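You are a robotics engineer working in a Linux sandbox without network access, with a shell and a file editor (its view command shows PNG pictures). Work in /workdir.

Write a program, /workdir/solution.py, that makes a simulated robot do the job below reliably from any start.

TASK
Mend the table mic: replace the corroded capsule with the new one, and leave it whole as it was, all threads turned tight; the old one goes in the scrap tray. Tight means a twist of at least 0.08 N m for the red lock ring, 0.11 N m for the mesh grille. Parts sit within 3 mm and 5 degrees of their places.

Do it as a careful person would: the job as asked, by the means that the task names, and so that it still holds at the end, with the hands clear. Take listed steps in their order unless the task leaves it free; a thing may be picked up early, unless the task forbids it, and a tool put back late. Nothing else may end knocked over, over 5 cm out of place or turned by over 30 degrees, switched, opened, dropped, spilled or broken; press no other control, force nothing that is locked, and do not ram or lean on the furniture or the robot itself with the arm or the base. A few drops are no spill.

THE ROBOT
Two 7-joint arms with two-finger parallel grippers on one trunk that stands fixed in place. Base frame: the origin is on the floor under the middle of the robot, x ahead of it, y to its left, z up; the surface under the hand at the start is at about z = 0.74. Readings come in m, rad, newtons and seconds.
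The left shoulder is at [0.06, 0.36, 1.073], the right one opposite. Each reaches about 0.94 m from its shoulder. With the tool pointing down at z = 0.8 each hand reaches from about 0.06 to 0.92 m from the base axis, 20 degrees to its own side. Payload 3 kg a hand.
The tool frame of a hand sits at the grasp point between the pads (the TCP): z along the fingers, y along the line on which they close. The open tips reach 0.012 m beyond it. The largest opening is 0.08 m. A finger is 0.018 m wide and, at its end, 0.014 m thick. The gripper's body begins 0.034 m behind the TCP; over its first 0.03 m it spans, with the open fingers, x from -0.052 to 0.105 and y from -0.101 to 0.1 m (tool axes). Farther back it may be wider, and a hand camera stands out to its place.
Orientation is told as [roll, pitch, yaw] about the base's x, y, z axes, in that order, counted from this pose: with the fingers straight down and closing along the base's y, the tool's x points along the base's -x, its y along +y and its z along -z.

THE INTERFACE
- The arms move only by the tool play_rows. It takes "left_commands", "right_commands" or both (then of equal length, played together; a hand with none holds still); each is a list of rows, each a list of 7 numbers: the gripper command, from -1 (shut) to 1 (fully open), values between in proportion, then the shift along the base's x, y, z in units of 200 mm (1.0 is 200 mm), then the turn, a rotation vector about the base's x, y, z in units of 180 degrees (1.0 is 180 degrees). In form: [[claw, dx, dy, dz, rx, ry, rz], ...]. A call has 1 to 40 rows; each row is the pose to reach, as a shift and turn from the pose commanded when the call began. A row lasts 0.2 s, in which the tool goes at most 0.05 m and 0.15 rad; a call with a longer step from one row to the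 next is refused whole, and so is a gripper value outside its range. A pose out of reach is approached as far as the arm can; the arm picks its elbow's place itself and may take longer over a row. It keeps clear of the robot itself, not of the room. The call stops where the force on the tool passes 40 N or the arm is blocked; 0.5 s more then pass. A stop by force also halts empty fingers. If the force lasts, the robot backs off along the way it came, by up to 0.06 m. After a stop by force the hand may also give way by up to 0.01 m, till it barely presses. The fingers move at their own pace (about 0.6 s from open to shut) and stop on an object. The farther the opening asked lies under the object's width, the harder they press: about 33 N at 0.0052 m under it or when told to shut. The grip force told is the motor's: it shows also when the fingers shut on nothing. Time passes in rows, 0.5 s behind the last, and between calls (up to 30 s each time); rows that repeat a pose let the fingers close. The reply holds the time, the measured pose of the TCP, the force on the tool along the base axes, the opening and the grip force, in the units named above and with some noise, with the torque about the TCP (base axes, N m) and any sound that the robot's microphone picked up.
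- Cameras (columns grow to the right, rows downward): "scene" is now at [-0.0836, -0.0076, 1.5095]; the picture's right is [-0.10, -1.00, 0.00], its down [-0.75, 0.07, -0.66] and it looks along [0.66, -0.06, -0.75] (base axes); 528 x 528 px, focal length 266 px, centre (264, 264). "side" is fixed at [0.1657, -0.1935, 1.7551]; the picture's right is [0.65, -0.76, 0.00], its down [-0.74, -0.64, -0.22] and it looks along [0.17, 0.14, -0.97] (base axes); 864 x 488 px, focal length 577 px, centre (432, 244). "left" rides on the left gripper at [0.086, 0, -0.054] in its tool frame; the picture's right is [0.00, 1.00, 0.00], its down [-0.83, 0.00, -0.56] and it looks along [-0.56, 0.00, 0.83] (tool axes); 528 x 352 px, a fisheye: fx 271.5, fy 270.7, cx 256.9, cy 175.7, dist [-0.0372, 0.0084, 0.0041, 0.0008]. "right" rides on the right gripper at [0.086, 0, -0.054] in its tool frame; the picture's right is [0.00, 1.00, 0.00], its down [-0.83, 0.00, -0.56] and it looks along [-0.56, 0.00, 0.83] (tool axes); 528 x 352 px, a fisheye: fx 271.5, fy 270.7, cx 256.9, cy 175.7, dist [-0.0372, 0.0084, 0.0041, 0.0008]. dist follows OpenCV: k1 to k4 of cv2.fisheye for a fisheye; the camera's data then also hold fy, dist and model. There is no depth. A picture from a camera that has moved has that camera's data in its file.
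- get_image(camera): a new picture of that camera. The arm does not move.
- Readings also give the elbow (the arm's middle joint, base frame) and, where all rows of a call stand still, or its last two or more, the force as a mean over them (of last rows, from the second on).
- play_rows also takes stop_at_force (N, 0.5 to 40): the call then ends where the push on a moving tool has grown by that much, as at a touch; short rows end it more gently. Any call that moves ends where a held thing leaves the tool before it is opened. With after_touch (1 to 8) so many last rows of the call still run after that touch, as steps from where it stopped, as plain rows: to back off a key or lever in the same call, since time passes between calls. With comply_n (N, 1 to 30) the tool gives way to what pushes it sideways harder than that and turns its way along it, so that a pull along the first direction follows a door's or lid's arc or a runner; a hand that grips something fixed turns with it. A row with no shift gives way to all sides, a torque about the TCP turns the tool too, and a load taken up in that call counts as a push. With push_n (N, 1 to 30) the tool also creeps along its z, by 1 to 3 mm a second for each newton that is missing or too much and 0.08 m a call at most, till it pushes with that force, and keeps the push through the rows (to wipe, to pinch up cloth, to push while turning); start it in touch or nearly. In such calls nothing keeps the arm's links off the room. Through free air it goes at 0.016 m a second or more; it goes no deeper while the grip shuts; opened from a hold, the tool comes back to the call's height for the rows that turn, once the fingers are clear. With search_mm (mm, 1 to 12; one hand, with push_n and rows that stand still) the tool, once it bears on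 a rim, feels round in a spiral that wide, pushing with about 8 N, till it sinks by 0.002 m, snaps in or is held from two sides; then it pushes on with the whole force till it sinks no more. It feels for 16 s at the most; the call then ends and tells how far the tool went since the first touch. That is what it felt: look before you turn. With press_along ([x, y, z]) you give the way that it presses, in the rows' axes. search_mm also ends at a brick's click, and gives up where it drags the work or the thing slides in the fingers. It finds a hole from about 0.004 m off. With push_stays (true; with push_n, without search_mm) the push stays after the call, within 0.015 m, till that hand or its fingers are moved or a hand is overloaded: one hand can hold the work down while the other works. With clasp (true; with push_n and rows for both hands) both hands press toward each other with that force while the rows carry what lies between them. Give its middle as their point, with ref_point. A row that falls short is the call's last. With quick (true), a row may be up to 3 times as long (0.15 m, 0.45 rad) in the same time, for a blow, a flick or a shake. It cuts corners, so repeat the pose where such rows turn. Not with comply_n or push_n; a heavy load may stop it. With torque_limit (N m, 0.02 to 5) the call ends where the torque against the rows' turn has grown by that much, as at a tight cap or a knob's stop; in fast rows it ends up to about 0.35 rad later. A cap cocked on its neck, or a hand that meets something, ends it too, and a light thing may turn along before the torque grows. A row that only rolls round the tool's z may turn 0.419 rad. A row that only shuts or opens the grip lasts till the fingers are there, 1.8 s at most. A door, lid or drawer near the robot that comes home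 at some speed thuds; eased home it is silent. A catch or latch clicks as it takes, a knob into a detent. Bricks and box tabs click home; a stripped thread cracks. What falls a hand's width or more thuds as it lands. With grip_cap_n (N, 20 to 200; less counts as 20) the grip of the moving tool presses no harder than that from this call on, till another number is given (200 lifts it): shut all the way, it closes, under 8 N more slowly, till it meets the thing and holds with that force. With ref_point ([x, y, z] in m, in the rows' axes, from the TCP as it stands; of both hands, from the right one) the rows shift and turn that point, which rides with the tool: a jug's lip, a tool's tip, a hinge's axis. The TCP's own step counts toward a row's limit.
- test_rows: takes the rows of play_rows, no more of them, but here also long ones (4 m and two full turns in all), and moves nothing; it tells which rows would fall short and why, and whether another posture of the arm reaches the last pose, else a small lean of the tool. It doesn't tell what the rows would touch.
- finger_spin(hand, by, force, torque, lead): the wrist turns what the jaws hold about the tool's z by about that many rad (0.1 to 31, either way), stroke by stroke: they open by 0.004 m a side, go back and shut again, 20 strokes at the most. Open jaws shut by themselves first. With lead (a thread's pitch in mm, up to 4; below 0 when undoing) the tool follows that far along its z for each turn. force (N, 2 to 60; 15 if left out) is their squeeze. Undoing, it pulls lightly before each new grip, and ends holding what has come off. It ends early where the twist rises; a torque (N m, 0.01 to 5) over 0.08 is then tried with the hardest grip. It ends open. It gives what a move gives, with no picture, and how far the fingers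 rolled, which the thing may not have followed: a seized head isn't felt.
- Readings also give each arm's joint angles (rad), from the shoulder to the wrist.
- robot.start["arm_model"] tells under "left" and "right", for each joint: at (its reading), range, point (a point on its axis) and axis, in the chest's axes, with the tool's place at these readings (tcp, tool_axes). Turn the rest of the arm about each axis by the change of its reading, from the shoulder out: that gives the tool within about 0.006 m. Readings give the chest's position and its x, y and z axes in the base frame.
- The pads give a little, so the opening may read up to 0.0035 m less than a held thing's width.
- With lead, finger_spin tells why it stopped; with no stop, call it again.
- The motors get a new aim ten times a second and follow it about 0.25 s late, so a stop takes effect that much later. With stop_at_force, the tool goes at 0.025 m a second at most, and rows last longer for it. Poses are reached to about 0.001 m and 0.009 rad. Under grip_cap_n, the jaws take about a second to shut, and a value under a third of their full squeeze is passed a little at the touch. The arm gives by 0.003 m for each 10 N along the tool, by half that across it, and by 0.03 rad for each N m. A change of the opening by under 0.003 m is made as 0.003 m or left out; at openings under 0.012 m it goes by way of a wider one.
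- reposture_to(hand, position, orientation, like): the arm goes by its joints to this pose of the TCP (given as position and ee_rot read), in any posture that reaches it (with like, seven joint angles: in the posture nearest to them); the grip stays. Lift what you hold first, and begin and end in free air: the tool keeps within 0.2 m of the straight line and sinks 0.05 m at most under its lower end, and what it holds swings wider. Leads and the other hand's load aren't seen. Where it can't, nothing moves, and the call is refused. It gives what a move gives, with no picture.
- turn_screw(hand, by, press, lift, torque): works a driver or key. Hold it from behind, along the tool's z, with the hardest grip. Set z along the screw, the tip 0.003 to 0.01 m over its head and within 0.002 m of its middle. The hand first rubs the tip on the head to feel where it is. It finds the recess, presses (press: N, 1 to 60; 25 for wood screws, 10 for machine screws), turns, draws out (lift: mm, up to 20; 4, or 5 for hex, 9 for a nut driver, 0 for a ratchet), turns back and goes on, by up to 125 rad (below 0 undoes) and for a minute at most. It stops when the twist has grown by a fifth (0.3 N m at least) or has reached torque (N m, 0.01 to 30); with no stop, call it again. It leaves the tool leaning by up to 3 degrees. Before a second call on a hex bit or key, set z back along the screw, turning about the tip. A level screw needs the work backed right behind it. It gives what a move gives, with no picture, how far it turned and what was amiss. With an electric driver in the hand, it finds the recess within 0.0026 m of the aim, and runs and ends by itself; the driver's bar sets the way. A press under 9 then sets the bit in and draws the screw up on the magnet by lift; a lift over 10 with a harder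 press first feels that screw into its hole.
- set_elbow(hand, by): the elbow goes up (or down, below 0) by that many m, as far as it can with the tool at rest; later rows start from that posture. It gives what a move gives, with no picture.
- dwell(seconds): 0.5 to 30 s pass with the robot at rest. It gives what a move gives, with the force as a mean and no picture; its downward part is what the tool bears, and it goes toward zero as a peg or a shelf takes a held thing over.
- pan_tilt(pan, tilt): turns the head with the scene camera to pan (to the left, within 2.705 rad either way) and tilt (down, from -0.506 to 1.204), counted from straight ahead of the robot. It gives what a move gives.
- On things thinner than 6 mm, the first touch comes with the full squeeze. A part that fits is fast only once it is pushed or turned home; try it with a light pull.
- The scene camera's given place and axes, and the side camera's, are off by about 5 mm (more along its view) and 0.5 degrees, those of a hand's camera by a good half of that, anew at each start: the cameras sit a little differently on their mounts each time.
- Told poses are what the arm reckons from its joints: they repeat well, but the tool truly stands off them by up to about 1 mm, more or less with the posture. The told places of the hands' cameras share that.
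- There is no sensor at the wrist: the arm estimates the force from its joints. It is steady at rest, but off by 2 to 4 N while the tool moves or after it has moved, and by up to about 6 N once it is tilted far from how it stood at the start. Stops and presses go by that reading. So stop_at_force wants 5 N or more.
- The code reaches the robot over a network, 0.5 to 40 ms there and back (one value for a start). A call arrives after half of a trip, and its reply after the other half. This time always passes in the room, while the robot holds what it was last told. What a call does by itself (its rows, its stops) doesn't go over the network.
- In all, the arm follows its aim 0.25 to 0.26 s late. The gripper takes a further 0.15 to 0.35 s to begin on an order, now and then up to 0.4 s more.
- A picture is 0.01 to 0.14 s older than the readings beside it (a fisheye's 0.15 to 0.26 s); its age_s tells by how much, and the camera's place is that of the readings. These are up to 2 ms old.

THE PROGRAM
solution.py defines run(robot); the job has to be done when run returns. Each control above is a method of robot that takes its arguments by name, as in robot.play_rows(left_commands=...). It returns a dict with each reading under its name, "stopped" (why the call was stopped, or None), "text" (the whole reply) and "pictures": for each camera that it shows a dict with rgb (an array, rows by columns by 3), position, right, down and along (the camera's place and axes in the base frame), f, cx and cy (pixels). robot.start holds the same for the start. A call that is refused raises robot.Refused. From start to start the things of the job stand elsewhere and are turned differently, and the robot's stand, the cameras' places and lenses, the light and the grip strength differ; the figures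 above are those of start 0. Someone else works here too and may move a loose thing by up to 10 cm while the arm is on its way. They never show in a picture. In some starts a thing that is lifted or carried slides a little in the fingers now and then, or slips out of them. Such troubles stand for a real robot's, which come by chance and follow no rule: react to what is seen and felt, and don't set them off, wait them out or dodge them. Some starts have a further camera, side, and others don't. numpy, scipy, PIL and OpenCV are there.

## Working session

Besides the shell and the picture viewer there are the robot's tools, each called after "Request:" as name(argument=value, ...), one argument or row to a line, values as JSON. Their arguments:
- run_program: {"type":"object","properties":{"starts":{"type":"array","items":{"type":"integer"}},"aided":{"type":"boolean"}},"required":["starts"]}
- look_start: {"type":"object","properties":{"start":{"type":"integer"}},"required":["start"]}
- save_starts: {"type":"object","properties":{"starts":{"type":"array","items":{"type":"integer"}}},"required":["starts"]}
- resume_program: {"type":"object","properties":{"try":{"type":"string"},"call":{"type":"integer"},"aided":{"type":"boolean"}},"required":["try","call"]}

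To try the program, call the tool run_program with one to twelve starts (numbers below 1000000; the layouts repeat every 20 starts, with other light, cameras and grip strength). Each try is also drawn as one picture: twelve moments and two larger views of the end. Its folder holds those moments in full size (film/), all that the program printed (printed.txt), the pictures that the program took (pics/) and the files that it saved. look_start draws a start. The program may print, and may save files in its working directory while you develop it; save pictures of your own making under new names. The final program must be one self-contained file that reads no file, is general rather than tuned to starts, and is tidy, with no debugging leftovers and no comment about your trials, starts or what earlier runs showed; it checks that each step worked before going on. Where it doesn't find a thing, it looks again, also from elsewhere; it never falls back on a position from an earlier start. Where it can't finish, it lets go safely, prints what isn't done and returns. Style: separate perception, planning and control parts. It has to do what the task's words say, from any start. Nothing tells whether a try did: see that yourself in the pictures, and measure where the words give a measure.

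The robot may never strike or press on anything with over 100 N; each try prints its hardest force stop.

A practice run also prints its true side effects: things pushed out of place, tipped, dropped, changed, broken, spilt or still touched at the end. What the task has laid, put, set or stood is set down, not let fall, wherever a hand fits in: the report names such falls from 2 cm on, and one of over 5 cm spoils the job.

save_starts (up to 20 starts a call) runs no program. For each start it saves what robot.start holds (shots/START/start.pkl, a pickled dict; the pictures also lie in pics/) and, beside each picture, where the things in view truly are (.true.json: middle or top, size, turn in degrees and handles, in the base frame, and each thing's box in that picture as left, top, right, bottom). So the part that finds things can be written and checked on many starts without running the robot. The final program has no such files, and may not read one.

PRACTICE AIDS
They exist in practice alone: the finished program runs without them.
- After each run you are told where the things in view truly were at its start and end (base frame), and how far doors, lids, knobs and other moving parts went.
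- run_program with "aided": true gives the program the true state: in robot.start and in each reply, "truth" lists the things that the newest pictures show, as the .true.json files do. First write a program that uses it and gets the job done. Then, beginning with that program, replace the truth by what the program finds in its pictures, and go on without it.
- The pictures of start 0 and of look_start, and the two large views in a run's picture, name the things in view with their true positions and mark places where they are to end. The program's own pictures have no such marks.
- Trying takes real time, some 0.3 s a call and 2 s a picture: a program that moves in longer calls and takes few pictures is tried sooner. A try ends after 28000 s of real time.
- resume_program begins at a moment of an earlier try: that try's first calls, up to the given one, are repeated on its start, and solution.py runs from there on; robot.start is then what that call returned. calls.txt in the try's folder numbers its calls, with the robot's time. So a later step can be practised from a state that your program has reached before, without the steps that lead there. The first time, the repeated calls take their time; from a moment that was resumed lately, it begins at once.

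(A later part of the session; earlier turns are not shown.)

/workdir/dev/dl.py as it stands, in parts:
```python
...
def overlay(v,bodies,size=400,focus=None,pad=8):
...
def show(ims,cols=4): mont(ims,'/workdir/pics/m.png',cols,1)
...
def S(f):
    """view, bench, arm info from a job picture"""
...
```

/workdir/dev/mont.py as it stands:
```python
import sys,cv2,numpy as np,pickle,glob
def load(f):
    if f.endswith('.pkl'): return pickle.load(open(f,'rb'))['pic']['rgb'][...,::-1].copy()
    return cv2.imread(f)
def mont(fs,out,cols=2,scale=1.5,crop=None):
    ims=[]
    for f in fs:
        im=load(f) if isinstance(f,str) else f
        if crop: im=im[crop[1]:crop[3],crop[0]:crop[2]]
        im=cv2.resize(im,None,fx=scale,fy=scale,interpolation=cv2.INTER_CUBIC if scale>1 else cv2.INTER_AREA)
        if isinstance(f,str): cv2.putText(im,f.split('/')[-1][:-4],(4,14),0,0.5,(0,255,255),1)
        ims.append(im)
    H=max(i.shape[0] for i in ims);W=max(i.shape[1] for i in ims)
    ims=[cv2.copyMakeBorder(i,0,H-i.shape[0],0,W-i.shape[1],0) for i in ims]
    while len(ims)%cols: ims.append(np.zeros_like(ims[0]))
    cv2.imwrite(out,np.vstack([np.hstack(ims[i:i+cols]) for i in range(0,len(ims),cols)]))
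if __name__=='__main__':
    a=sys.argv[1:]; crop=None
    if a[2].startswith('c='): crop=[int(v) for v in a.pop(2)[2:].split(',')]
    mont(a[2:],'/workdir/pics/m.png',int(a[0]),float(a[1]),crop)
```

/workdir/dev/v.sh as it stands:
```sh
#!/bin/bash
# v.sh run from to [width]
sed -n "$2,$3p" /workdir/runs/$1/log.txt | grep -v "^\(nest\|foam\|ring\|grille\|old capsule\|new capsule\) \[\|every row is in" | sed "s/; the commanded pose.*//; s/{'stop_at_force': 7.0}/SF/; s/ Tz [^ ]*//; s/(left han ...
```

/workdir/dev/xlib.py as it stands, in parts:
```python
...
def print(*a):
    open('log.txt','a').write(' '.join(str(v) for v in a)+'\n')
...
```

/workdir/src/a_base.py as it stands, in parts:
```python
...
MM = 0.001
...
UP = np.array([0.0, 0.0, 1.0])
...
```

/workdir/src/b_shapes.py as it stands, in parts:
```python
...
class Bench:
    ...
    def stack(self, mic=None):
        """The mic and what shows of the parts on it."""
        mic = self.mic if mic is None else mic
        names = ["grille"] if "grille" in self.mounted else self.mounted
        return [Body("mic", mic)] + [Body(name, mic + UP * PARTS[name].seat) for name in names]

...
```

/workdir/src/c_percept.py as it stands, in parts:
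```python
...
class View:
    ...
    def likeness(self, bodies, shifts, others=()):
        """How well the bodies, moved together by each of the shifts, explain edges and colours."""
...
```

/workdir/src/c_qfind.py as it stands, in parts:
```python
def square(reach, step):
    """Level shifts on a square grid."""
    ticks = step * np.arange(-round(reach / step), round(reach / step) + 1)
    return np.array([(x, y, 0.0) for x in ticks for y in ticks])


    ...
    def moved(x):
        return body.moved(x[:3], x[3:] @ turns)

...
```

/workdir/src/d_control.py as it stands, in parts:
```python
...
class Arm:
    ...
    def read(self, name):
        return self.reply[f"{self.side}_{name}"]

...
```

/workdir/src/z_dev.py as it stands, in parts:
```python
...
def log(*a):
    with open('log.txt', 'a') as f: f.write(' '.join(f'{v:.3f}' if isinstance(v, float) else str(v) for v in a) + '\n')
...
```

View /workdir/runs/033_start204/film.png

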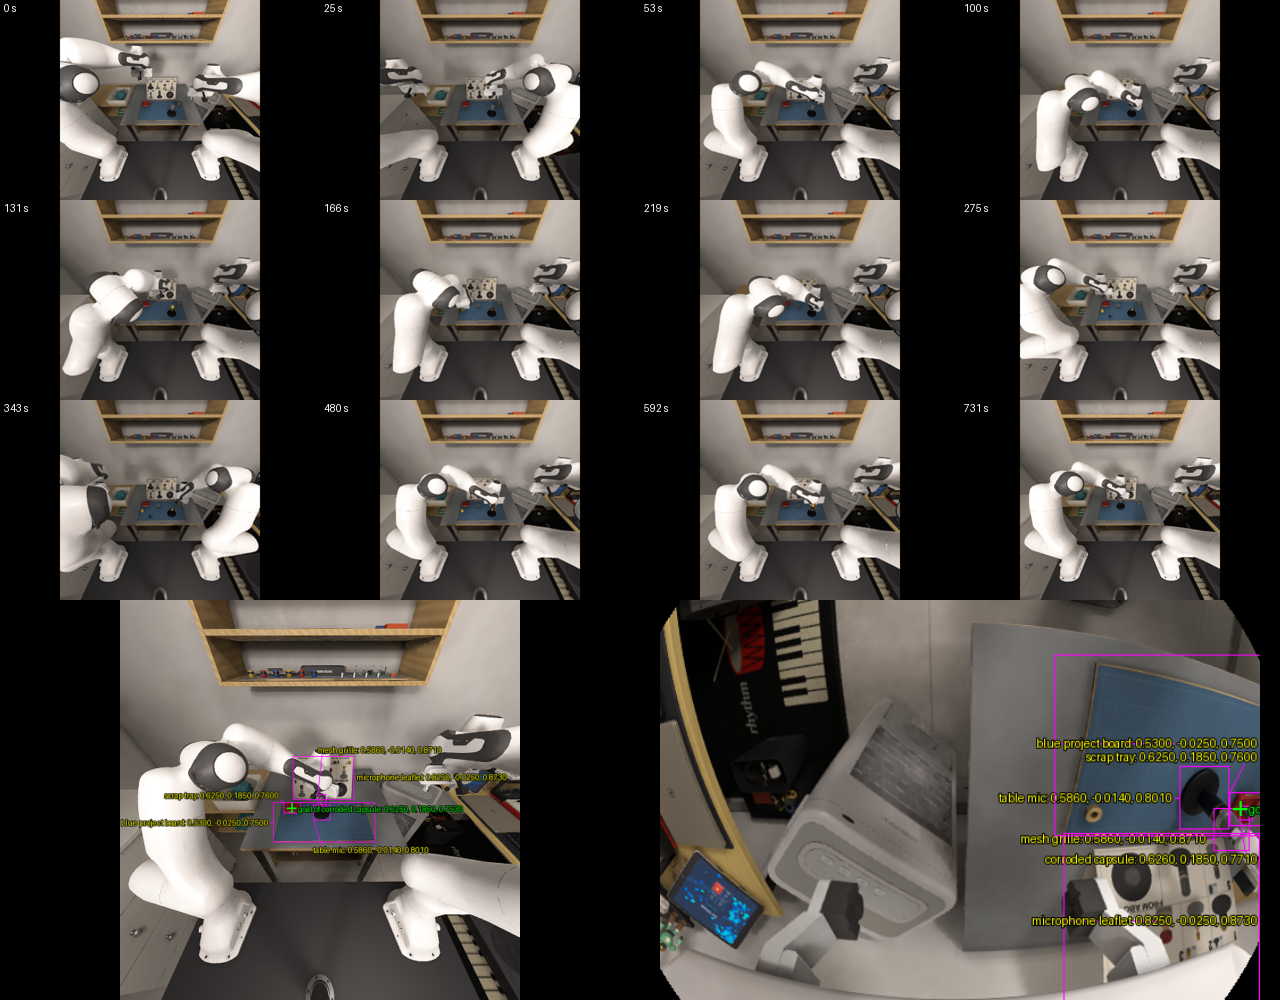

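```bash
cd /workdir; cat src/c_percept.py src/c_qfind.py; cat dev/dl.py
```

```text
# ======================================================================================
# Perception
# ======================================================================================

def ramp(x, low, high):
    return np.clip((x - low) / (high - low), 0, 1)


def sample(image, pixels):
    """Bilinear look-up of an image at an array of pixels."""
    grid = pixels.reshape(-1, pixels.shape[-2], 2).astype(np.float32)
    values = cv2.remap(image, grid, None, cv2.INTER_LINEAR, borderMode=cv2.BORDER_REPLICATE)
    return values.reshape(pixels.shape[:-1] + image.shape[2:])


def colour_cast(rgb):
    """A hand camera's tint, from the white gripper at the foot of a picture that was taken well above the table."""
    height, width = rgb.shape[:2]
    white = np.median(rgb[-height // 25:, width // 4:-width // 4], axis=(0, 1)) + 5
    return np.clip(white / white.mean(), 0.8, 1.25)


class Photo:
    """What is read from a picture's pixels alone: how well they match each colour, and edges."""

    def __init__(self, rgb):
        rgb = rgb.astype(np.float32)
        height, width = rgb.shape[:2]
        self.size = np.array([width, height])
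        rgb *= 90 / max(np.median(rgb[height // 8:-height // 3, width // 5:-width // 5]), 10)
        self.image = cv2.GaussianBlur(rgb, (0, 0), 0.7)
        soft = cv2.GaussianBlur(rgb, (0, 0), 1.1)
        dx, dy = cv2.Sobel(soft, -1, 1, 0) / 8, cv2.Sobel(soft, -1, 0, 1) / 8
        self.tensor = np.dstack([(dx * dx).sum(2), (dx * dy).sum(2), (dy * dy).sum(2)])
        r, g, b = np.moveaxis(soft, 2, 0)
        warm, red, light = (r - b) / (r + b + 12), (r - g) / (r + g + 12), (r + g + b) / 3
        plain = ramp(warm, -0.19, -0.11) * ramp(warm, 0.2, 0.1)
        yellow = ramp(red, 0.3, 0.2)
        speckle = cv2.blur(np.abs(rgb.mean(2) - cv2.medianBlur(rgb.mean(2), 5)), (3, 3))
        grain = cv2.medianBlur(np.minimum(16 * speckle, 255).astype(np.uint8), 11)
        self.colours = {
            "blue": ramp(warm, -0.09, -0.17),
            "gold": ramp(warm, 0.22, 0.42) * yellow * ramp(light, 25, 40),
            "wood": ramp(warm, 0.05, 0.15) * ramp(warm, 0.5, 0.38) * yellow * ramp(light, 55, 80),
            "olive": ramp(warm, 0.02, 0.08) * ramp(warm, 0.4, 0.27) * yellow * ramp(light, 145, 115),
            "red": ramp(red, 0.08, 0.2) * ramp(g - b, 0.5 * (r - g), 0.3 * (r - g) - 1e-3),
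            "dark": ramp(warm, -0.22, -0.12) * ramp(warm, 0.3, 0.18) * ramp(light, 100, 65),
            "grey": plain * ramp(light, 35, 55),
            "mesh": plain * ramp(grain / (np.median(grain) + 2), 1.4, 2.6),
        }

    def edge_strength(self, pixels, normals):
        """0 to 1: how clearly an edge runs across the normal at each pixel."""
        xx, xy, yy = np.moveaxis(sample(self.tensor, pixels), -1, 0)
        across = np.maximum(xx * normals[..., 0] ** 2 + 2 * xy * normals[..., 0] * normals[..., 1]
                            + yy * normals[..., 1] ** 2, 0)
        return np.sqrt(across) / (np.sqrt(across) + 6) * (across / (xx + yy + 1e-3)) ** 2

    def nearest_edges(self, pixels, normals, reach):
        """For each pixel, the offset along its normal of the best edge within reach, and a weight."""
        step = 0.25
        offsets = np.arange(-reach - 1, reach + 1.01, step)
        line = pixels[:, None] + normals[:, None] * offsets[:, None]
        along = (normals[:, ::-1] * [-1, 1])[:, None]
        profile = sum(sample(self.image, line + k * along) for k in (-1.3, 0, 1.3)) / 3
        slope = np.linalg.norm(profile[:, 4:] - profile[:, :-4], axis=2)
        offsets, inner = offsets[3:-3], slope[:, 1:-1]
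        merit = inner * (inner >= slope[:, 2:]) * (inner >= slope[:, :-2]) * np.exp(-0.5 * (offsets / reach) ** 2)
        rows, best = np.arange(len(pixels)), merit.argmax(1)
        level_ = 0.75 * inner[rows, best][:, None]
        crest = np.maximum(inner - level_, 0) * (np.abs(offsets - offsets[best][:, None]) <= 1)
        found = (crest * offsets).sum(1) / (crest.sum(1) + 1e-9)
        return found, ramp(inner[rows, best], 2, 12) * (merit[rows, best] > 0)


class View:
    """A picture with its camera's place, and the hands that may stand in the way."""

    def __init__(self, picture, hands=(), error=np.zeros(6), photo=None):
        self.picture, self.hands, self.error = picture, hands, error
        self.photo = photo or Photo(picture["rgb"])
        told = Rotation.from_matrix(np.array([picture[k] for k in ("right", "down", "along")]).T).as_matrix()
        self.eye = picture["position"] + told @ error[:3]
        self.axes = told @ rotation(error[3:])
        self.focal = np.array([picture["f"], picture.get("fy", picture["f"])])
        self.centre = np.array([picture["cx"], picture["cy"]])
        self.height_doubt = 0.5 * MM if error.any() else 5 * MM

    def corrected(self, by):
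        return View(self.picture, self.hands, self.error + by, self.photo)

    def _image_radius(self, angle):
        if self.picture.get("model") != "fisheye":
            return np.tan(np.minimum(angle, 1.5))
        return angle * np.polyval([*self.picture["dist"][::-1], 1], angle ** 2)

    def project(self, points):
        local = (points - self.eye) @ self.axes
        off_axis = np.hypot(local[..., 0], local[..., 1]) + 1e-12
        scale = self._image_radius(np.arctan2(off_axis, local[..., 2])) / off_axis
        return self.centre + self.focal * local[..., :2] * scale[..., None]

    def on_plane(self, pixels, z):
        """Where the rays of pixels meet the level plane at height z."""
        flat = (pixels - self.centre) / self.focal
        angles = np.linspace(0, 1.45, 400)
        angle = np.interp(np.linalg.norm(flat, axis=-1, keepdims=True), self._image_radius(angles), angles)
        rays = np.concatenate([unit(flat) * np.sin(angle), np.cos(angle)], -1) @ self.axes.T
        return self.eye + rays * (z - self.eye[2]) / np.minimum(rays[..., 2:], -1e-3)

    def pixel_size(self, point):
        return np.linalg.norm(point - self.eye) / self.focal[0]

    def shows(self, points, bodies=()):
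        pixels = self.project(points)
        seen = ((pixels > 4) & (pixels < self.photo.size - 5)).all(-1)
        for blocker in (*self.hands, *bodies):
            seen[seen] = ~blocker.hides(points[seen], self.eye)
        return seen

    def outline(self, body, bodies, spacing=3.0):
        """The visible outline of a body: its points, and its normals in the picture."""
        points, tangents = body.outline(self.eye, spacing * self.pixel_size(body.middle))
        seen = self.shows(points, bodies)
        points, tangents = points[seen], tangents[seen]
        along = unit(self.project(points + 1e-5 * tangents) - self.project(points))
        return points, along[:, ::-1] * [1, -1]

    def spill(self, body, colour):
        """How much of a colour there is just outside a body's silhouette."""
        hull = cv2.convexHull(np.round(self.project(body.cloud())).astype(np.int32))
        outside = cv2.fillConvexPoly(np.ones(self.photo.size[::-1], np.uint8), hull, 0)
        band = np.abs(cv2.distanceTransform(outside, cv2.DIST_L2, 3) - 3.5) < 1.5
        return self.photo.colours[colour][band].sum() / (band.sum() + 1)

    def likeness(self, bodies, shifts, others=()):
        """How well the bodies, moved together by each of the shifts, explain edges and colours."""
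        edges, colours = [], []
        for body in bodies:
            points, normals = self.outline(body, [*bodies, *others], 4.0)
            if len(points):
                edges.append(self.photo.edge_strength(self.project(points + shifts[:, None]), normals))
            points, names = body.skin(self.eye, max(5 * self.pixel_size(body.middle), body.shape.radius / 5))
            seen = self.shows(points, [*bodies, *others])
            for name in set(names[seen]):
                pixels = self.project(points[seen & (names == name)] + shifts[:, None])
                colours.append(sample(self.photo.colours[name], pixels))
        if not colours or sum(e.shape[1] for e in edges) < 12:
            return np.zeros(len(shifts))
        return np.hstack(edges).mean(1) * (0.25 + 0.75 * np.hstack(colours).mean(1))


def fit(scene, sigma, reaches=(3, 2, 1.5, 1.5)):
    """Adjusts parameters, 0 +- sigma at first, till the outlines of a scene lie on its pictures' edges.

    scene(x) lists (view, bodies to fit, other bodies in the way).
    Returns x and the share of the outlines that found an edge.
    """
    sigma = np.asarray(sigma, float)
    x = np.zeros(len(sigma))
    for reach in reaches:
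        marks, weights = [], []
        for i, (view, bodies, others) in enumerate(scene(x)):
            for j, body in enumerate(bodies):
                points, normals = view.outline(body, [*bodies, *others])
                if len(points):
                    pixels = view.project(points)
                    offsets, weight = view.photo.nearest_edges(pixels, normals, reach)
                    marks.append((i, j, body.axis, points - body.base, normals, (pixels * normals).sum(1) + offsets))
                    weights.append(weight)
        if not marks:
            return x, 0.0

        def misfit(x):
            moved, gaps = scene(x), []
            for i, j, axis, points, normals, edge in marks:
                view, body = moved[i][0], moved[i][1][j]
                pixels = view.project(body.base + points @ swing(axis, body.axis).T)
                gaps.append((pixels * normals).sum(1) - edge)
            return np.concatenate(gaps)

        gaps, weights = misfit(x), np.concatenate(weights)
        slopes = np.stack([(misfit(x + d) - gaps) / 1e-6 for d in 1e-6 * np.eye(len(x))], 1)
        change = np.zeros(len(x))
        for _ in range(6):
            trust = weights / (1 + ((gaps + slopes @ change) / (0.35 * reach)) ** 2) ** 2
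            change = -np.linalg.solve(slopes.T @ (slopes * trust[:, None]) + np.diag(sigma ** -2),
                                      slopes.T @ (trust * gaps) + x / sigma ** 2)
        x = x + change
    return x, np.mean((weights > 0.2) & (np.abs(gaps + slopes @ change) < 0.8))


def square(reach, step):
    """Level shifts on a square grid."""
    ticks = step * np.arange(-round(reach / step), round(reach / step) + 1)
    return np.array([(x, y, 0.0) for x in ticks for y in ticks])


def top_view(view, colour, centre, reach, cell):
    """A colour map laid onto the level plane through centre; returns it and its cells' places."""
    ticks = np.arange(-reach, reach, cell)
    places = centre + np.stack([*np.meshgrid(ticks, ticks), np.zeros((len(ticks),) * 2)], -1)
    pixels = view.project(places)
    inside = ((pixels > 0) & (pixels < view.photo.size - 1)).all(-1)
    return sample(view.photo.colours[colour], pixels) * inside, places


def patches(mask, smallest):
    """The connected patches of a mask, largest first, as masks."""
    _, labels, stats, _ = cv2.connectedComponentsWithStats(mask.astype(np.uint8))
    areas = stats[1:, cv2.CC_STAT_AREA]
    return [labels == i + 1 for i in np.argsort(-areas)[:8] if areas[i] >= smallest]


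def find_slabs(view, colour, centre, reach, cell):
    """The rectangles that coloured patches cover on a level plane, largest first."""
    share, places = top_view(view, colour, centre, reach, cell)
    mask = cv2.morphologyEx((share > 0.5).astype(np.uint8), cv2.MORPH_OPEN, np.ones((3, 3)))
    for patch in patches(mask, (0.04 / cell) ** 2):
        (x, y), size, angle = cv2.minAreaRect(places[patch][:, :2].astype(np.float32))
        heading = angle * DEG + (size[0] > size[1]) * np.pi / 2
        if patch.sum() * cell ** 2 > 0.55 * size[0] * size[1]:
            yield Slab([x, y, centre[2]], (heading + np.pi / 2) % np.pi - np.pi / 2, np.sort(size) / 2)


def find_board(view, height):
    slabs = find_slabs(view, "blue", np.array([0.55, 0.0, height]), 0.75, 3 * MM)
    return next((slab for slab in slabs if 0.12 < slab.half[0] < 0.2 and 0.24 < slab.half[1] < 0.36), None)


def find_tray(view, bench):
    for slab in find_slabs(view, "red", bench.board.centre + UP * bench.TRAY_RIM * 0.7, 0.45, 1.5 * MM):
        surplus = slab.half - bench.TRAY_HALF
        if (surplus > -4 * MM).all() and (surplus < 10 * MM).all() and bench.board.margin(slab.centre) > -0.12:
            return Slab(slab.centre, slab.heading, bench.TRAY_HALF)
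    return None


def match_mic(view, bench, guesses, others, height_doubt):
    """Fits the mic to a view from the best of some guesses; returns its place, its likeness and the edge share."""
    rated = []
    for guess in guesses:
        shifts = square(12 * MM, max(1.3 * view.pixel_size(guess), 0.7 * MM))
        mic, *parts = stack = bench.stack(guess)
        likeness = (view.likeness([mic], shifts, [*parts, *others]) + view.likeness(stack, shifts, others)) / 2
        rated.append((likeness.max(), guess + shifts[likeness.argmax()]))
    likeness, guess = max(rated, key=lambda pair: pair[0])
    x, share = fit(lambda x: [(view, bench.stack(guess + x), others)], [3 * MM, 3 * MM, height_doubt])
    NOTE("mic", likeness, share, x)
    return guess + x, likeness, share


def find_mic(view, bench, others=()):
    """The middle of the mic's foot, a dark disc on the blue board, or None."""
    cell = 2.5 * MM
    dark, places = top_view(view, "dark", bench.board.centre, 0.42, cell)
    blue, _ = top_view(view, "blue", bench.board.centre, 0.42, cell)
    radius = np.hypot(*np.mgrid[-28:29, -28:29]) * cell
    disc, rim = (radius < 0.053) & (radius > 0.03), (radius > 0.058) & (radius < 0.07)
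    merit = cv2.filter2D(dark, -1, disc / disc.sum()) * cv2.filter2D(blue, -1, rim / rim.sum())
    merit *= bench.board.margin(places) > -0.02
    guesses = [places.reshape(-1, 3)[merit.argmax()]]
    guesses += [] if bench.mic is None else [np.r_[bench.mic[:2], bench.board.centre[2]]]
    rises = (0,) if view.error.any() else np.arange(-15, 16, 5) * MM
    guesses = [view.on_plane(view.project(guess), guess[2] + rise) for guess in guesses for rise in rises]
    mic, likeness, share = match_mic(view, bench, guesses, others, view.height_doubt)
    expected = bench.mic is not None and apart(mic, bench.mic) < 4 * MM
    in_sight = max(view.shows(body.cloud()).mean() for body in bench.stack(mic)) > 0.3
    return mic if in_sight and likeness > 0.2 and share > (0.35 if expected else 0.45) else None


def resting_axes(name):
    """The ways in which a thing can rest on a level top."""
    if name not in PARTS:
        return [UP]
    slope = PARTS[name].slope
    lying = [level(heading) * np.cos(slope) + UP * np.sin(slope) for heading in np.arange(0, TURN, 12 * DEG)]
    return [UP, -UP, *lying]


def coloured_spots(view, bench, name, colour):
    """Pixels in the middle of patches of a colour that no known thing accounts for."""
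    mask = cv2.morphologyEx((view.photo.colours[colour] > 0.5).astype(np.uint8), cv2.MORPH_OPEN, np.ones((3, 3)))
    places = view.on_plane(np.stack([columns, rows], 1), bench.board.centre[2])
< truncated lines 286-290 >
...p] = view.shows(places[keep], bench.bodies(but=name))
    mask[rows[~keep], columns[~keep]] = 0
    spots = []
    for patch in patches(mask, 12):
        spot = np.argwhere(patch).mean(0)[::-1]
        area = patch.sum() * view.pixel_size(view.on_plane(spot, bench.board.centre[2])) ** 2
        size = area / (2 * SHAPES[name].radius * SHAPES[name].height)
        if 0.12 < size < 5:
            spots.append((abs(np.log(size)), spot))
    return cheapest(spots)[:3]


def refine(view, body, others):
    """Fits a resting thing closely to the picture; returns it and how well it matches, 1 for a clear match."""
    turns = np.zeros((2, 3)) if body.stands else np.array([UP, np.cross(UP, body.axis)])

    def moved(x):
        return body.moved(x[:3], x[3:] @ turns)

    x, share = fit(lambda x: [(view, [moved(x)], others)], [3 * MM, 3 * MM, view.height_doubt / 3, 0.15, 0.01])
    body, colour = moved(x), colour_of(body.name)
    match = share * view.likeness([body], np.zeros((1, 3)), others)[0] / CLEAR_MATCH[body.name]
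    match *= 1 if colour == "grey" else 1 - 2 * view.spill(body, colour)
    return body, match * ramp(view.shows(body.cloud(), others).mean(), 0.4, 0.8)


def colour_of(name):
    return PARTS[name].colour if name in PARTS else "wood"


def find_thing(view, bench, name, enough=1.0):
    """A loose thing that rests on the board or the table, or None."""
    colour, known, others = colour_of(name), bench.loose.get(name), bench.bodies(but=name)
    spots = coloured_spots(view, bench, name, colour)
    spots += coloured_spots(view, bench, name, "mesh") if name == "grille" else []
    guesses = [known] if known else []
    for spot, axis in itertools.product(spots, resting_axes(name)):
        place = view.on_plane(spot, bench.board.centre[2] + 0.01)
        body = Body(name, place, axis)
        body = body.moved(UP * (bench.ground(place) - body.lowest))
        points, colours = body.skin(view.eye, body.shape.radius / 4)
        if (colours == colour).any():
            middle = points[colours == colour].mean(0)
            guesses.append(body.moved(view.on_plane(spot, middle[2]) - middle))
    rated = []
    for body in guesses:
        shifts = square(0.45 * body.shape.radius, max(1.3 * view.pixel_size(body.middle), body.shape.radius / 18))
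        near = [other for other in others if apart(other.middle, body.middle) < 0.2]
        likeness = view.likeness([body], shifts, near)
        rated.append((-likeness.max(), body.moved(shifts[likeness.argmax()])))
    chosen = [rated.pop(0)[1]] if known else []
    for rest, count in ((-1, 1), (0, 3), (1, 2)):
        chosen += [body for body in cheapest(rated) if round(body.axis[2]) == rest][:count]
    fitted = [refine(view, body, others) for body in chosen]
    merits = [match * (1.4 if known and body.rests_like(known) else 1) for body, match in fitted]
    DRAW((fitted, colour, others))
    NOTE(name, [(round(float(m), 1), b.axis.round(1).tolist()) for b, m in fitted if m > 0.5 * max(merits)])
    return fitted[np.argmax(merits)][0] if fitted and max(merits) > enough else None


def height_on_mic(view, bench, name):
    """How far over its seat a part sits that has slid squarely down onto the mic, or None if it has not."""
    others = [body for body in bench.stack() if body.name != name]
    rises = np.arange(-2, 22, 0.5) * MM
    rated = [(view.likeness([bench.seated(name, group.mean())], np.outer(group - group.mean(), UP), others), group)
             for group in np.array_split(rises, 4)]
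    likeness, rise = max((row.max(), group[row.argmax()]) for row, group in rated)
    x, share = fit(lambda x: [(view, [bench.seated(name, rise).moved(x)], others)], [0.4 * MM, 0.4 * MM, 2 * MM])
    NOTE("on mic", name, likeness, share, (rise + x[2]) * 1000, x * 1000)
    return rise + x[2] if likeness * share > 0.08 and not sticks(name, rise + x[2]) else None


def find_on_mic(view, bench, name):
    """A part that has fallen onto the mic, squarely or cocked, or None."""
    stack, seated = bench.stack(), bench.seated(name)
    sideways = np.outer(np.arange(-6, 7, 1.5) * MM, unit(np.cross(UP, seated.middle - view.eye)))
    shifts = (sideways[:, None] + np.outer(np.arange(-6, 6) * MM, UP)).reshape(-1, 3)
    tilts = [tilt for tilt in np.arange(12, 61, 12) * DEG if seated.shape.height / 2 * np.sin(tilt) < 16 * MM]
    turns = [np.zeros(3)] + [level(way) * tilt for tilt in tilts for way in np.arange(0, TURN, 0.25 / np.sin(tilt))]
    highest, rated = bench.top() - (10 * MM if name == "grille" else 0), []
    for rise, turn in itertools.product(np.arange(4 * MM, bench.hover_place()[2] - seated.base[2], 12 * MM), turns):
        body = seated.moved(UP * rise, turn)
        likeness = view.likeness([body], shifts, stack) * (body.lowest + shifts[:, 2] < highest)
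        rated.append((-likeness.max(), body.moved(shifts[likeness.argmax()])))
    fitted = []
    for guess in cheapest(rated)[:4]:
        sigma = [1.5 * MM] * 3 + [4 * DEG] * 3
        x, share = fit(lambda x, guess=guess: [(view, [guess.moved(x[:3], x[3:])], stack)], sigma)
        body = guess.moved(x[:3], x[3:])
        fitted.append((share * view.likeness([body], np.zeros((1, 3)), stack)[0] / CLEAR_MATCH[name], body))
    match, body = max(fitted, key=lambda pair: pair[0])
    NOTE("fallen on mic", name, match, (body.middle - seated.middle) * 1000, np.degrees(angle_between(body.axis, UP)))
    DRAW(body)
    return body if match > (1.6 if name == "grille" else 1) else None


def mic_is_lifted(view, bench, lift, held):
    """Whether the mic's foot has come up along with the hand."""
    rises = np.arange(-1 * MM, lift + 2 * MM, 1 * MM)
    shifts = np.vstack([square(1.5 * MM, 0.75 * MM) + UP * rise for rise in rises])
    likeness = view.likeness([Body("mic", bench.mic)], shifts, [held])
    NOTE("lifted", likeness.max(), shifts[likeness.argmax()] * 1000)
    return shifts[likeness.argmax(), 2] > lift / 2


def calibrate(views, mics, bench):
    """From views of the mic, finds how a hand camera sits off its told place, and where the mic is.

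    Returns None if the views do not agree.
    """
    system = np.vstack([np.hstack([np.eye(3), -view.axes]) for view in views])
    first = np.linalg.lstsq(system, np.concatenate(mics), rcond=None)[0]
    mic, error = first[:3], np.r_[first[3:], 0, 0, 0]
    wobble = [0.15 * MM if abs(view.hands[0].pose.angles[1]) < 5 * DEG else 0.4 * MM for view in views]

    def scene(x):
        return [(view.corrected(error + x[:6] + np.r_[own, 0, 0, 0]), bench.stack(mic + x[6:9]), ())
                for view, own in zip(views, x[9:].reshape(-1, 3))]

    sigma = [3 * MM] * 3 + [0.3 * DEG] * 3 + [3 * MM] * 3 + list(np.repeat(wobble, 3))
    x, share = fit(scene, sigma, (3, 2, 2, 1.5, 1.5))
    NOTE("calibration", (error + x[:6]) * 1000, mic + x[6:9], share, np.abs(x[9:]).max() * 1000)
    if share < 0.55 or np.abs(x[9:]).max() > 1.5 * MM:
        return None
    return error + x[:6], mic + x[6:9]


def find_in_hand(views, pinch, body, stack):
    """Looks for a held part that may have slid and tipped between the pads.

    Returns it as the first view, the holding hand's, and the last view each place it, and its likeness.
    """
    ticks = np.arange(-15, 16) * 0.8 * MM
    slides = ticks[:, None, None] * unit(np.cross(pinch, UP)) + ticks[:, None] * UP
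    shifts = (slides[..., None, :] + np.outer([-0.7, 0, 0.7], pinch) * MM).reshape(-1, 3)
    rated = []
    for tip in np.arange(-28, 29, 4) * DEG:
        tipped = body.moved(np.zeros(3), pinch * tip)
        maps = [view.likeness([tipped], shifts, stack).reshape(len(ticks), -1, 3).max(2) for view in views]
        likeness = np.sqrt(cv2.dilate(maps[0], np.ones((7, 5))) * maps[-1])
        likeness *= 1 - 6 * np.linalg.norm(slides, axis=-1) - 0.2 * abs(tip)
        best = slides.reshape(-1, 3)[likeness.argmax()]
        near = maps[0] * (np.abs(slides - best)[..., 2] < 2 * MM) * (apart(slides, best) < 3 * MM)
        rated.append((tipped.moved(slides.reshape(-1, 3)[near.argmax()]), tipped.moved(best), likeness.max()))
    return max(rated, key=lambda entry: entry[2])


def is_in_hand(view, pinch, body):
    """Whether the holding hand's view shows the foam between the pads."""
    likeness = find_in_hand([view], pinch, body, [])[-1]
    NOTE("in hand", likeness)
    return likeness > 0.45


def sight_mating(view, bench, mic, body, pinch, leeway):
    """Fits the mic and a held part to one view; returns the part's offset from the mic, its axis and the edge share."""
    frame = np.array([pinch, np.cross(UP, pinch), UP])

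    def scene(x):
        part = body.moved(x[6:9] @ frame, x[9:] @ frame[:2])
        return [(view.corrected(np.r_[0, 0, 0, x[:3]]), [*bench.stack(mic + x[3:6]), part], ())]

    sigma = [0.15 * DEG] * 3 + [1.5 * MM] * 3 + [leeway * MM, 2 * MM, 2 * MM, 2 * DEG, leeway * DEG]
    x, share = fit(scene, sigma, (2.5, 2, 1.5, 1.5))
    DRAW(scene(x))
    bodies = scene(x)[0][1]
    return bodies[-1].base - bodies[0].base, bodies[-1].axis, share


def measure_mating(own, other, bench, pose, body):
    """Places a held part and the mic against each other, by the holding hand's view and another.

    A picture tells little of depth, so each view is trusted only across its line of sight.
    Returns the mic's place and the part, or None.
    """
    mics = [None, find_mic(other, bench, [body])]
    if mics[1] is None:
        return None
    mics[0], _, share = match_mic(own, bench, [mics[1] + UP * rise * MM for rise in range(-3, 4)], [body], 1 * MM)
    if share < 0.35:
        return None
    across = np.array([unit(np.cross(UP, body.base - view.eye)) for view in (own, other)])
    shift = across[0] * ((mics[0] - mics[1]) @ across[0]) + UP * (bench.mic - mics[1])[2]
    other, mics[1] = other.corrected(np.r_[shift @ other.axes, 0, 0, 0]), mics[1] + shift
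    pinch, leeway = pose.axes[:, 1], 0.01 if PARTS[body.name].squash else 1
    *parts, likeness = find_in_hand([own, other], pinch, body, bench.stack(mics[1]))
    offsets, axes, shares = map(np.array, zip(*[sight_mating(view, bench, mic, part, pinch, leeway)
                                                for view, mic, part in zip((own, other), mics, parts)]))
    NOTE("mating", likeness, shares, offsets.ravel() * 1000, (mics[0] - mics[1]) * 1000)
    if likeness < 0.15 or shares.mean() < 0.4:
        return None
    offset, axis = (np.r_[np.linalg.solve(across[:, :2], (across * seen).sum(1)), seen[1, 2]]
                    for seen in (offsets, axes))
    return mics[1], Body(body.name, mics[1] + offset, axis)


import sys,glob,pickle,os,json
src=''.join(open('/workdir/src/'+f).read() for f in sorted(os.listdir('/workdir/src')) if f[1]=='_' and f[0]<'y' and f.endswith('.py'))
exec(compile(src,'sol','exec'))
from mont import mont
NOTES=[]
def NOTE(*a): NOTES.append(a)
np.set_printoptions(suppress=True,precision=2,linewidth=200)
def hand_of(rep,side):
    ax=Rotation.from_euler('xyz',rep[side+'_ee_rot']).as_matrix()@FINGERS_DOWN
    return Hand(Pose.of(rep[side+'_position'],ax,0),rep[side+'_width'])
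def V(f,e=np.zeros(6)):
    f=sorted(glob.glob('/workdir/runs/'+f+'*.pkl'))[0]; d=pickle.load(open(f,'rb'))
    v=View(d['pic'],[hand_of(d['reply'],s) for s in ('left','right')] if 'scene' not in f else [],e); v.truth=d['truth']; v.file=f; v.reply=d['reply']; return v
def T(v,name):
    for t in v.truth or []:
        if name in t['name'] and 'centre' in t: return np.array(t['centre'])
def overlay(v,bodies,size=400,focus=None,pad=8):
    P=[v.outline(b,bodies) for b in bodies]; uv=v.project(np.vstack([p[0] for p in P])); n=np.vstack([p[1] for p in P])
    f=uv if focus is None else v.project(focus.outline(v.eye,0.002)[0])
    if not len(uv): return np.zeros((size,size,3),np.uint8)
    off,w=v.photo.nearest_edges(uv,n,1.5); c=(f.max(0)+f.min(0))/2; R=(f.max(0)-f.min(0)).max()/2+pad; k=size/2/R
    M=np.array([[k,0,size/2-k*c[0]],[0,k,size/2-k*c[1]]]); im=v.picture['rgb'][...,::-1]/255.; im=im/np.percentile(im,99)
    im=cv2.warpAffine((255*np.clip(im,0,1)**0.7).astype(np.uint8),M,(size,size),flags=cv2.INTER_CUBIC)
    for p,o,ww in zip(uv,off,w): cv2.circle(im,tuple(np.round((p-c)*k+size/2).astype(int)),1,(0,255,0) if ww>0.2 and abs(o)<0.8 else (0,0,255),-1)
    return im
def show(ims,cols=4): mont(ims,'/workdir/pics/m.png',cols,1)
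def reshape(name,sec):
    sh=SHAPES[name]; SHAPES[name]=Shape(*[(r,z,c,k) for (r,z),c,k in zip(sec,sh.creases,sh.colours)])
def profile_fit(name,scenes,groups,reach=2,sig=0.6):
    """groups: list of (coord, [corner indices]) that move together; scenes: (view,bodies)"""
    sh=SHAPES[name]; J=[];r=[];W=[]
    for v,bodies in scenes:
        bodies=[Body(b.name,b.base,b.axis) for b in bodies]
        for b in bodies:
            if b.name!=name: continue
            P,n=v.outline(b,bodies)
            if not len(P): continue
            uv=v.project(P); off,w=v.photo.nearest_edges(uv,n,reach); rz=np.stack(b.polar(P),1)
            A=sh.section[:-1]; D=np.diff(sh.section,axis=0); t=np.clip(((rz[:,None]-A)*D).sum(2)/((D*D).sum(1)+1e-15),0,1)
            i=np.linalg.norm(A+t[...,None]*D-rz[:,None],axis=2).argmin(1); t=t[np.arange(len(i)),i]
            out=unit(P-b.base-rz[:,1:]*b.axis); g=[((v.project(P+d*1e-5)-uv)*n).sum(1)/1e-2 for d in (out,b.axis)]
            J.append(np.stack([g[c]*(np.isin(i,ix)*(1-t)+np.isin(i+1,ix)*t) for c,ix in groups],1)); r.append(-off); W.append(w)
    J=np.vstack(J);r=np.concatenate(r);W=np.concatenate(W);d=np.zeros(len(groups))
    for it in range(8):
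        w=W/(1+((r+J@d)/0.6)**2)**2; H=J.T@(J*w[:,None]); d=-np.linalg.solve(H/10+np.eye(len(d))/sig**2,J.T@(w*r)/10)
    sec=sh.section/MM
    for (c,ix),dd in zip(groups,d): sec[ix,c]+=dd
    reshape(name,sec); return sec
def DRAW(s): LAST.append(s)
LAST=[]
def S(f):
    """view, bench, arm info from a job picture"""
    f=sorted(glob.glob('/workdir/runs/'+f+'*.pkl'))[0]; d=pickle.load(open(f,'rb')); st=d['state']; side='left' if f.endswith('left.pkl') else 'right'
    B=Bench(Slab(*st['board'])); B.tray=st['tray'] and Slab(*st['tray']); B.mic=st['mic']; B.mounted=st['mounted']; B.loose={k:Body(k,*v) for k,v in st['loose'].items()}
    hands={}
    for s in ('left','right'):
        h=hand_of(d['reply'],s); hands[s]=Hand(h.pose.shifted(-st['arms'][s]['pos']),h.opening)
    a=st['arms'][side]; pic={**d['pic'],'position':d['pic']['position']-a['pos'],'rgb':d['pic']['rgb']/tint_of(f,side)}
    v=View(pic,[hands[side],hands['left' if side=='right' else 'right']],a['cam']); v.truth=d['truth']; v.file=f
    v.load=a['held'] and Body(*a['held']).in_base(hands[side].pose)
    return v,B
def rgb(v): return v.picture['rgb'][...,::-1].clip(0,255).astype(np.uint8).copy()
def tint_of(f,side):
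    run=os.path.dirname(f)
    if not open(run+'/log.txt').readline().startswith('===== find_bench'):
        run=[r for r in sorted(glob.glob('/workdir/runs/*_'+run.split('_')[-1]))][0]
    return colour_cast(cv2.imread(run+f'/pics/000_{side}.png')[...,::-1])
```

```bash
cd /workdir; python3 - <<'E'
import glob,re
for f in sorted(glob.glob('runs/0[23]*/log.txt')):
    L=open(f).read().split('\n'); step=''
    for i,l in enumerate(L):
        if l.startswith('====='): step=l[6:]
        if 'CHECK' in l and 'array' in l:
            n=[float(x) for x in re.findall(r'-?\d+\.?\d*',l.replace('part-mic',''))]
            m=[float(x) for x in re.findall(r'-?\d+\.\d*',L[i-1])]
            est,tilt,true,tt=n[:3],n[3],n[4:7],n[7]
            nominal={'grille':185.5,'foam':156.2,'ring':147.7,'new':133}
            k=[k for k in nominal if k in step]
            if k and (abs(est[2]-true[2])>2.5 or abs(true[2]-nominal[k[0]])>5): print(f.split('/')[1],k[0],est,tilt,true,tt,m[0])
E
```

```text
025_start161 foam [-12.241, -0.419, 145.957] 8.0 [0.0, 0.0, 125.0] 0.0 0.217
025_start161 foam [0.653, -0.14, 142.486] 4.1 [0.0, 0.0, 125.0] 0.0 0.171
025_start164 new [-0.476, 2.089, 122.502] 3.9 [-1.0, 3.0, 122.0] 4.0 0.336
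025_start171 new [0.369, 0.195, 123.114] 0.5 [0.0, 1.0, 123.0] 0.0 0.409
026_start171 new [-6.225, 9.462, 122.842] 12.5 [0.0, 0.0, 113.0] 1.0 0.151
026_start177 new [-4.857, 8.288, 136.762] 20.1 [3.0, -5.0, 116.0] 29.0 0.194
026_start178 ring [-0.517, -0.604, 150.742] 0.4 [0.0, -1.0, 148.0] 1.0 0.601
027_start171 grille [0.442, 1.327, 183.254] 2.4 [1.0, 1.0, 169.0] 0.0 0.511
027_start171 grille [-0.109, -1.04, 185.469] 0.9 [0.0, 0.0, 171.0] 2.0 0.556
027_start171 grille [1.461, -0.064, 185.169] 0.2 [2.0, -1.0, 170.0] 0.0 0.532
027_start176 foam [-1.017, 0.265, 143.382] 0.6 [-2.0, 2.0, 134.0] 14.0 0.342
027_start176 foam [-1.731, -0.003, 146.468] 4.3 [-2.0, 2.0, 134.0] 14.0 0.339
027_start176 foam [-1.87, 0.616, 144.902] 4.1 [-2.0, 2.0, 134.0] 14.0 0.281
027_start176 foam [-2.515, 0.248, 144.698] 11.6 [-2.0, 2.0, 134.0] 14.0 0.268
027_start177 foam [2.069, -0.02, 152.774] 19.4 [1.0, -1.0, 125.0] 0.0 0.175
027_start177 foam [-11.527, -0.606, 148.777] 15.7 [1.0, -1.0, 125.0] 0.0 0.205
027_start177 foam [0.538, -0.927, 144.571] 0.0 [1.0, -1.0, 125.0] 0.0 0.263
027_start177 foam [1.171, 1.571, 146.759] 4.2 [1.0, -1.0, 125.0] 0.0 0.231
033_start204 grille [-0.883, -0.145, 185.167] 1.5 [0.0, 0.0, 170.0] 1.0 0.478
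033_start204 grille [0.104, -2.337, 186.228] 3.4 [1.0, -2.0, 171.0] 1.0 0.472
033_start204 grille [0.445, 0.437, 185.135] 0.5 [2.0, 0.0, 170.0] 3.0 0.493
```

```bash
cd /workdir/dev; cat > t1.py <<'E'
from dl import *
a,B=S('033_start204/x067'); b,_=S('033_start204/x068')
body=a.load; st=B.stack()
ims=[overlay(v,[body.moved(UP*d*MM),*st],300,body,25) for v in (a,b) for d in (0,-15)]
show(ims)
sh=np.outer(np.arange(-24,9,1.6)*MM,UP)
for v in (a,b): print(v.likeness([body],sh,st))
for v in (a,b): print(np.array([v.likeness([body.moved(s)],square(1.5*MM,0.75*MM),st).max() for s in sh]))
E
python3 t1.py
```

```text
[0.25 0.23 0.23 0.28 0.34 0.34 0.37 0.32 0.24 0.23 0.24 0.26 0.3  0.37 0.36 0.32 0.3  0.28 0.29 0.26 0.3 ]
[0.4  0.43 0.41 0.37 0.45 0.48 0.46 0.39 0.37 0.35 0.35 0.38 0.38 0.4  0.47 0.43 0.33 0.29 0.3  0.29 0.27]
[0.32 0.33 0.38 0.41 0.48 0.52 0.51 0.44 0.4  0.35 0.34 0.42 0.46 0.48 0.47 0.44 0.39 0.37 0.35 0.37 0.38]
[0.41 0.41 0.39 0.39 0.48 0.49 0.47 0.4  0.38 0.37 0.37 0.4  0.41 0.43 0.48 0.43 0.34 0.3  0.3  0.29 0.27]
```

View /workdir/pics/m.png

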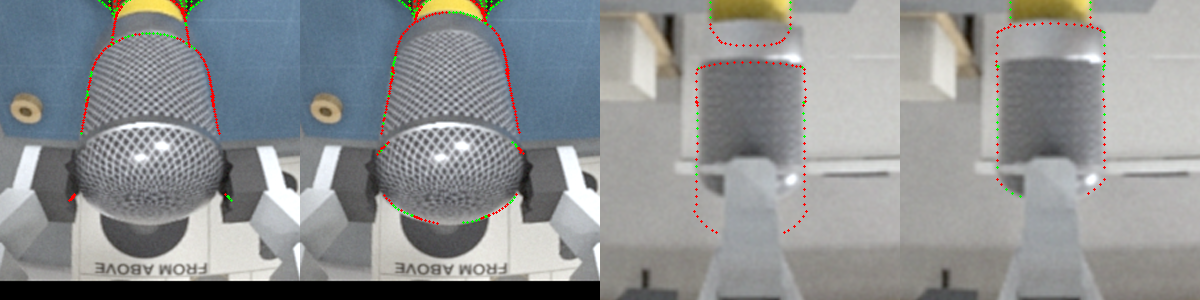

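```bash
cd /workdir; grep -n "!!!!!\|=====" runs/033_start206/log.txt | tail -22 | head -8 | cut -c1-100; n=$(grep -n "===== put_on \['new" runs/033_start206/log.txt | tail -1 | cut -d: -f1); dev/v.sh 033_start206 $((n+8)) $((n+82)) 190
```

```text
58:===== take_off ['grille']
102:===== take_off ['foam']
140:===== take_off ['ring']
186:===== take_off ['old capsule']
218:===== put_on ['new capsule']
246:!!!!! the new capsule had to be moved for a better grip
251:===== put_on ['new capsule']
303:===== search ['grille']
#200 327.6 r 12 [0.6688, -0.1702, 0.7649] [179.0, 22.0, -0.1] F [0.3, -1.7, 0.7] w 0.0375 g 0.0 SF  
#201 328.8 r 1 [0.6687, -0.1701, 0.765] [179.0, 21.9, -0.1] F [0.4, -1.66, 0.57] w 0.0158 g 44.4   
#202 330.9 r 8 [0.6692, -0.1704, 0.8903] [179.0, 21.9, -0.1] F [-0.6, -0.8, -1.3] w 0.0158 g 45.1   
#204 336.2 r 24 [0.5202, -0.2022, 0.8899] [105.9, -75.5, -0.8] F [-0.95, 0.27, 0.75] w 0.0158 g 44.4   
#205 pic x034 right 
      T new capsule [0.519, -0.195, 0.882] yaw -65.0 tilt 0
mic 0.483 0.712 [ 0. -0.  0.]
#207 341.8 l 21 [0.571, -0.1029, 0.9124] [-119.9, -41.7, 0.0] F [0.68, -0.13, 1.09] w 0.0797 g 0.1   
#208 342.9 r 3 [0.5206, -0.1982, 0.8898] [105.9, -75.5, -0.8] F [-0.61, -0.38, 0.43] w 0.0158 g 44.9   
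#209 344.0 r 3 [0.5217, -0.1981, 0.89] [104.2, -75.7, 0.7] F [-0.91, -0.39, 0.79] w 0.0158 g 45.1   
#210 345.1 r 3 [0.5216, -0.199, 0.8899] [104.2, -75.7, 0.7] F [-1.0, -0.06, 0.76] w 0.0158 g 44.9   
#211 pic x035 right 
      T new capsule [0.52, -0.192, 0.882] yaw -66.0 tilt 0
#212 pic x036 left 
mic 0.478 0.656 [-0.001 -0.002 -0.001]
mic 0.467 0.702 [0.001 0.    0.   ]
mating 0.453 [0.706 0.661] [  0.514   0.316 115.423  -0.437   1.997 115.253] [-0.324  1.188  0.015]
   CHECK part-mic est [ -0.061   2.452 132.753] tilt 0.4 true (array([  0.,   3., 133.]), 0)
#213 348.0 r 3 [0.5215, -0.201, 0.8897] [105.8, -75.0, -0.4] F [-0.81, 0.26, 0.68] w 0.0158 g 45.1   
#214 349.1 r 3 [0.5213, -0.202, 0.8907] [103.5, -75.2, 1.4] F [-0.72, 0.53, 0.28] w 0.0158 g 45.4   
#215 350.2 r 3 [0.5215, -0.2016, 0.8906] [104.0, -75.2, 1.4] F [-0.92, 0.25, 0.1] w 0.0158 g 45.1   
#216 pic x037 right 
      T new capsule [0.52, -0.195, 0.883] yaw -65.0 tilt 1
#217 pic x038 left 
mic 0.473 0.640 [-0.001 -0.002 -0.001]
mic 0.464 0.593 [ 0. -0. -0.]
mating 0.427 [0.653 0.654] [  0.518  -1.285 116.157  -0.198  -0.198 116.154] [ 0.06  -0.216 -0.077]
   CHECK part-mic est [  0.096   0.386 133.654] tilt 0.3 true (array([  0.,   0., 134.]), 1)
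#218 353.1 r 3 [0.5216, -0.2016, 0.8897] [104.7, -75.6, 0.7] F [-0.7, 0.04, 0.57] w 0.0158 g 45.1   
#219 354.2 r 3 [0.5215, -0.2016, 0.8897] [104.2, -75.6, 0.7] F [-0.6, -0.12, 1.05] w 0.0158 g 45.0   
#220 355.3 r 3 [0.5212, -0.2028, 0.8895] [104.0, -75.1, 1.4] F [-0.58, -0.13, 1.21] w 0.0158 g 45.0   
#221 356.2 r 2 [0.5213, -0.2021, 0.8803] [104.3, -75.7, 0.6] F [-0.1, 0.0, 1.5] w 0.0158 g 45.2 SF  
#222 358.9 r 11 [0.5215, -0.202, 0.8697] [104.4, -75.7, 0.6] F [0.0, -0.2, 2.2] w 0.0158 g 45.0 SF ["stopped in row 11  force
#223 360.1 r 4 [0.5215, -0.2019, 0.8697] [104.4, -75.7, 0.6] F [0.0, -0.3, 2.1] w 0.0158 g 45.2 SF ["stopped in row 4  force
lowered True 1.203
#224 pic x039 left 
      T new capsule [0.52, -0.195, 0.862] yaw -65.0 tilt 0
mic 0.496 0.635 [-0.001 -0.002 -0.001]
#225 361.4 r 1 [0.5215, -0.2019, 0.8696] [104.8, -75.7, 0.6] F [-0.08, -0.24, 1.15] w 0.0316 g 0.1   
#226 363.1 r 6 [0.5347, -0.253, 0.8831] [104.9, -75.7, 0.6] F [-2.1, -0.1, 1.2] w 0.0316 g 0.0   
#227 pic x040 left 
on mic new capsule 0.431 0.707 0.883 [ 0.368 -0.202 -0.117]
#229 368.3 l 23 [0.4193, 0.5096, 1.098] [-0.2, 0.3, 0.1] F [-1.23, -0.47, 1.3] w 0.0797 g 0.0   
===== search ['grille']
#231 373.9 r 25 [0.4196, -0.5105, 1.0927] [0.0, 0.1, 0.1] F [-0.75, -1.54, 0.37] w 0.0316 g 0.1   
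#232 375.1 r 1 [0.4196, -0.5105, 1.0927] [0.0, 0.1, 0.1] F [-0.69, -1.45, 0.31] w 0.0794 g 0.1   
#234 379.5 l 19 [0.6146, -0.0036, 0.9191] [0.0, 20.1, 0.1] F [-0.62, -1.43, -0.39] w 0.0797 g 0.1   
#235 pic x041 left 
===== press_capsule []
#237 384.2 l 10 [0.5203, -0.1931, 0.9301] [0.3, 0.2, 0.0] F [-0.01, 0.64, 0.61] w 0.0797 g 0.0   
#238 pic x042 left 
mic 0.567 0.755 [-0.     0.    -0.001]
#239 386.7 l 1 [0.5203, -0.1931, 0.93] [0.3, 0.2, 0.0] F [0.35, 1.22, 0.41] w 0.0 g 35.0   
#240 387.8 l 3 [0.5184, -0.1955, 0.907] [0.3, 0.2, 0.0] F [0.0, -0.7, 1.8] w 0.0 g 35.1   
#241 390.1 l 9 [0.5193, -0.1955, 0.8916] [-0.2, 0.2, 0.0] F [-0.6, 0.2, 3.9] w 0.0 g 34.9 SF  
#242 390.8 l 1 [0.5193, -0.1955, 0.8916] [-0.2, 0.2, 0.0] F [-0.63, 0.16, 3.94] w 0.0 g 34.7 SF  
#243 392.9 l 8 [0.5184, -0.1953, 0.9244] [-0.2, 0.2, 0.0] F [-0.4, 1.9, -0.1] w 0.0 g 34.6   
!!!!! the new capsule does not click home
#244 394.0 l 1 [0.5188, -0.1952, 0.9242] [-0.2, -0.1, 0.0] F [-0.88, 0.56, 1.29] w 0.0149 g 0.1   
#246 395.4 l 4 [0.5185, -0.1956, 0.9796] [-0.1, -0.1, 0.0] F [-0.5, 0.9, -0.2] w 0.0149 g 0.1   
#248 400.5 l 23 [0.4201, 0.5099, 1.0984] [-0.2, -0.1, 0.0] F [-0.86, 0.2, 0.74] w 0.0149 g 0.1   
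#249 401.8 l 1 [0.4202, 0.5099, 1.0984] [-0.1, -0.1, 0.0] F [-0.47, -0.14, 0.93] w 0.0797 g 0.0   
===== press_capsule []
#251 406.9 l 23 [0.5181, -0.1959, 0.9297] [-0.2, -0.1, 0.0] F [0.22, -0.58, -0.05] w 0.0797 g 0.0   
#252 pic x043 left 
```

```bash
cd /workdir; n=$(grep -n "old capsule slipped" runs/033_start205/log.txt | tail -1 | cut -d: -f1); dev/v.sh 033_start205 $((n-4)) $((n+110)) 150 | grep -v "^#.* [lr] [0-9]* \[" | head -60
```

```text
      T corroded capsule [0.42, -0.144, 0.873] yaw -88.0 tilt 0
lifted 0.618 [0.75 0.   0.  ]
!!!!! the old capsule slipped out of the fingers
===== search ['old capsule']
#159 pic x028 left 
      T corroded capsule [0.529, -0.074, 0.76] yaw 73.0 tilt 98
mic 0.580 0.754 [ 0. -0. -0.]
fallen on mic old capsule 0.242 [-0.56   2.331 -2.288] 61.548
#162 pic x029 left 
mic 0.528 0.745 [-0.001  0.    -0.   ]
fallen on mic old capsule 0.375 [-5.034  3.687  2.585] 33.898
#165 pic x030 left 
mic 0.555 0.703 [ 0. -0. -0.]
fallen on mic old capsule 0.166 [-4.19  -2.091 -0.966] 47.953
#168 pic x031 left 
#171 pic x032 left 
===== scrap []
#175 pic x033 left 
#183 pic x034 left 
      T mesh grille [0.372, -0.242, 0.909] yaw -2.0 tilt 0
#191 pic x035 left 
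      T mesh grille [0.373, -0.241, 0.783] yaw -2.0 tilt 0
!!!!! the grille had to be moved out of the way
===== scrap []
#201 pic x036 left 
!!!!! no pose for the next step is within reach
#210 pic x037 left 
      T corroded capsule [0.529, 0.038, 0.887] yaw 66.0 tilt 95
#218 pic x038 left 
      T corroded capsule [0.53, 0.04, 0.76] yaw 69.0 tilt 98
===== scrap []
```

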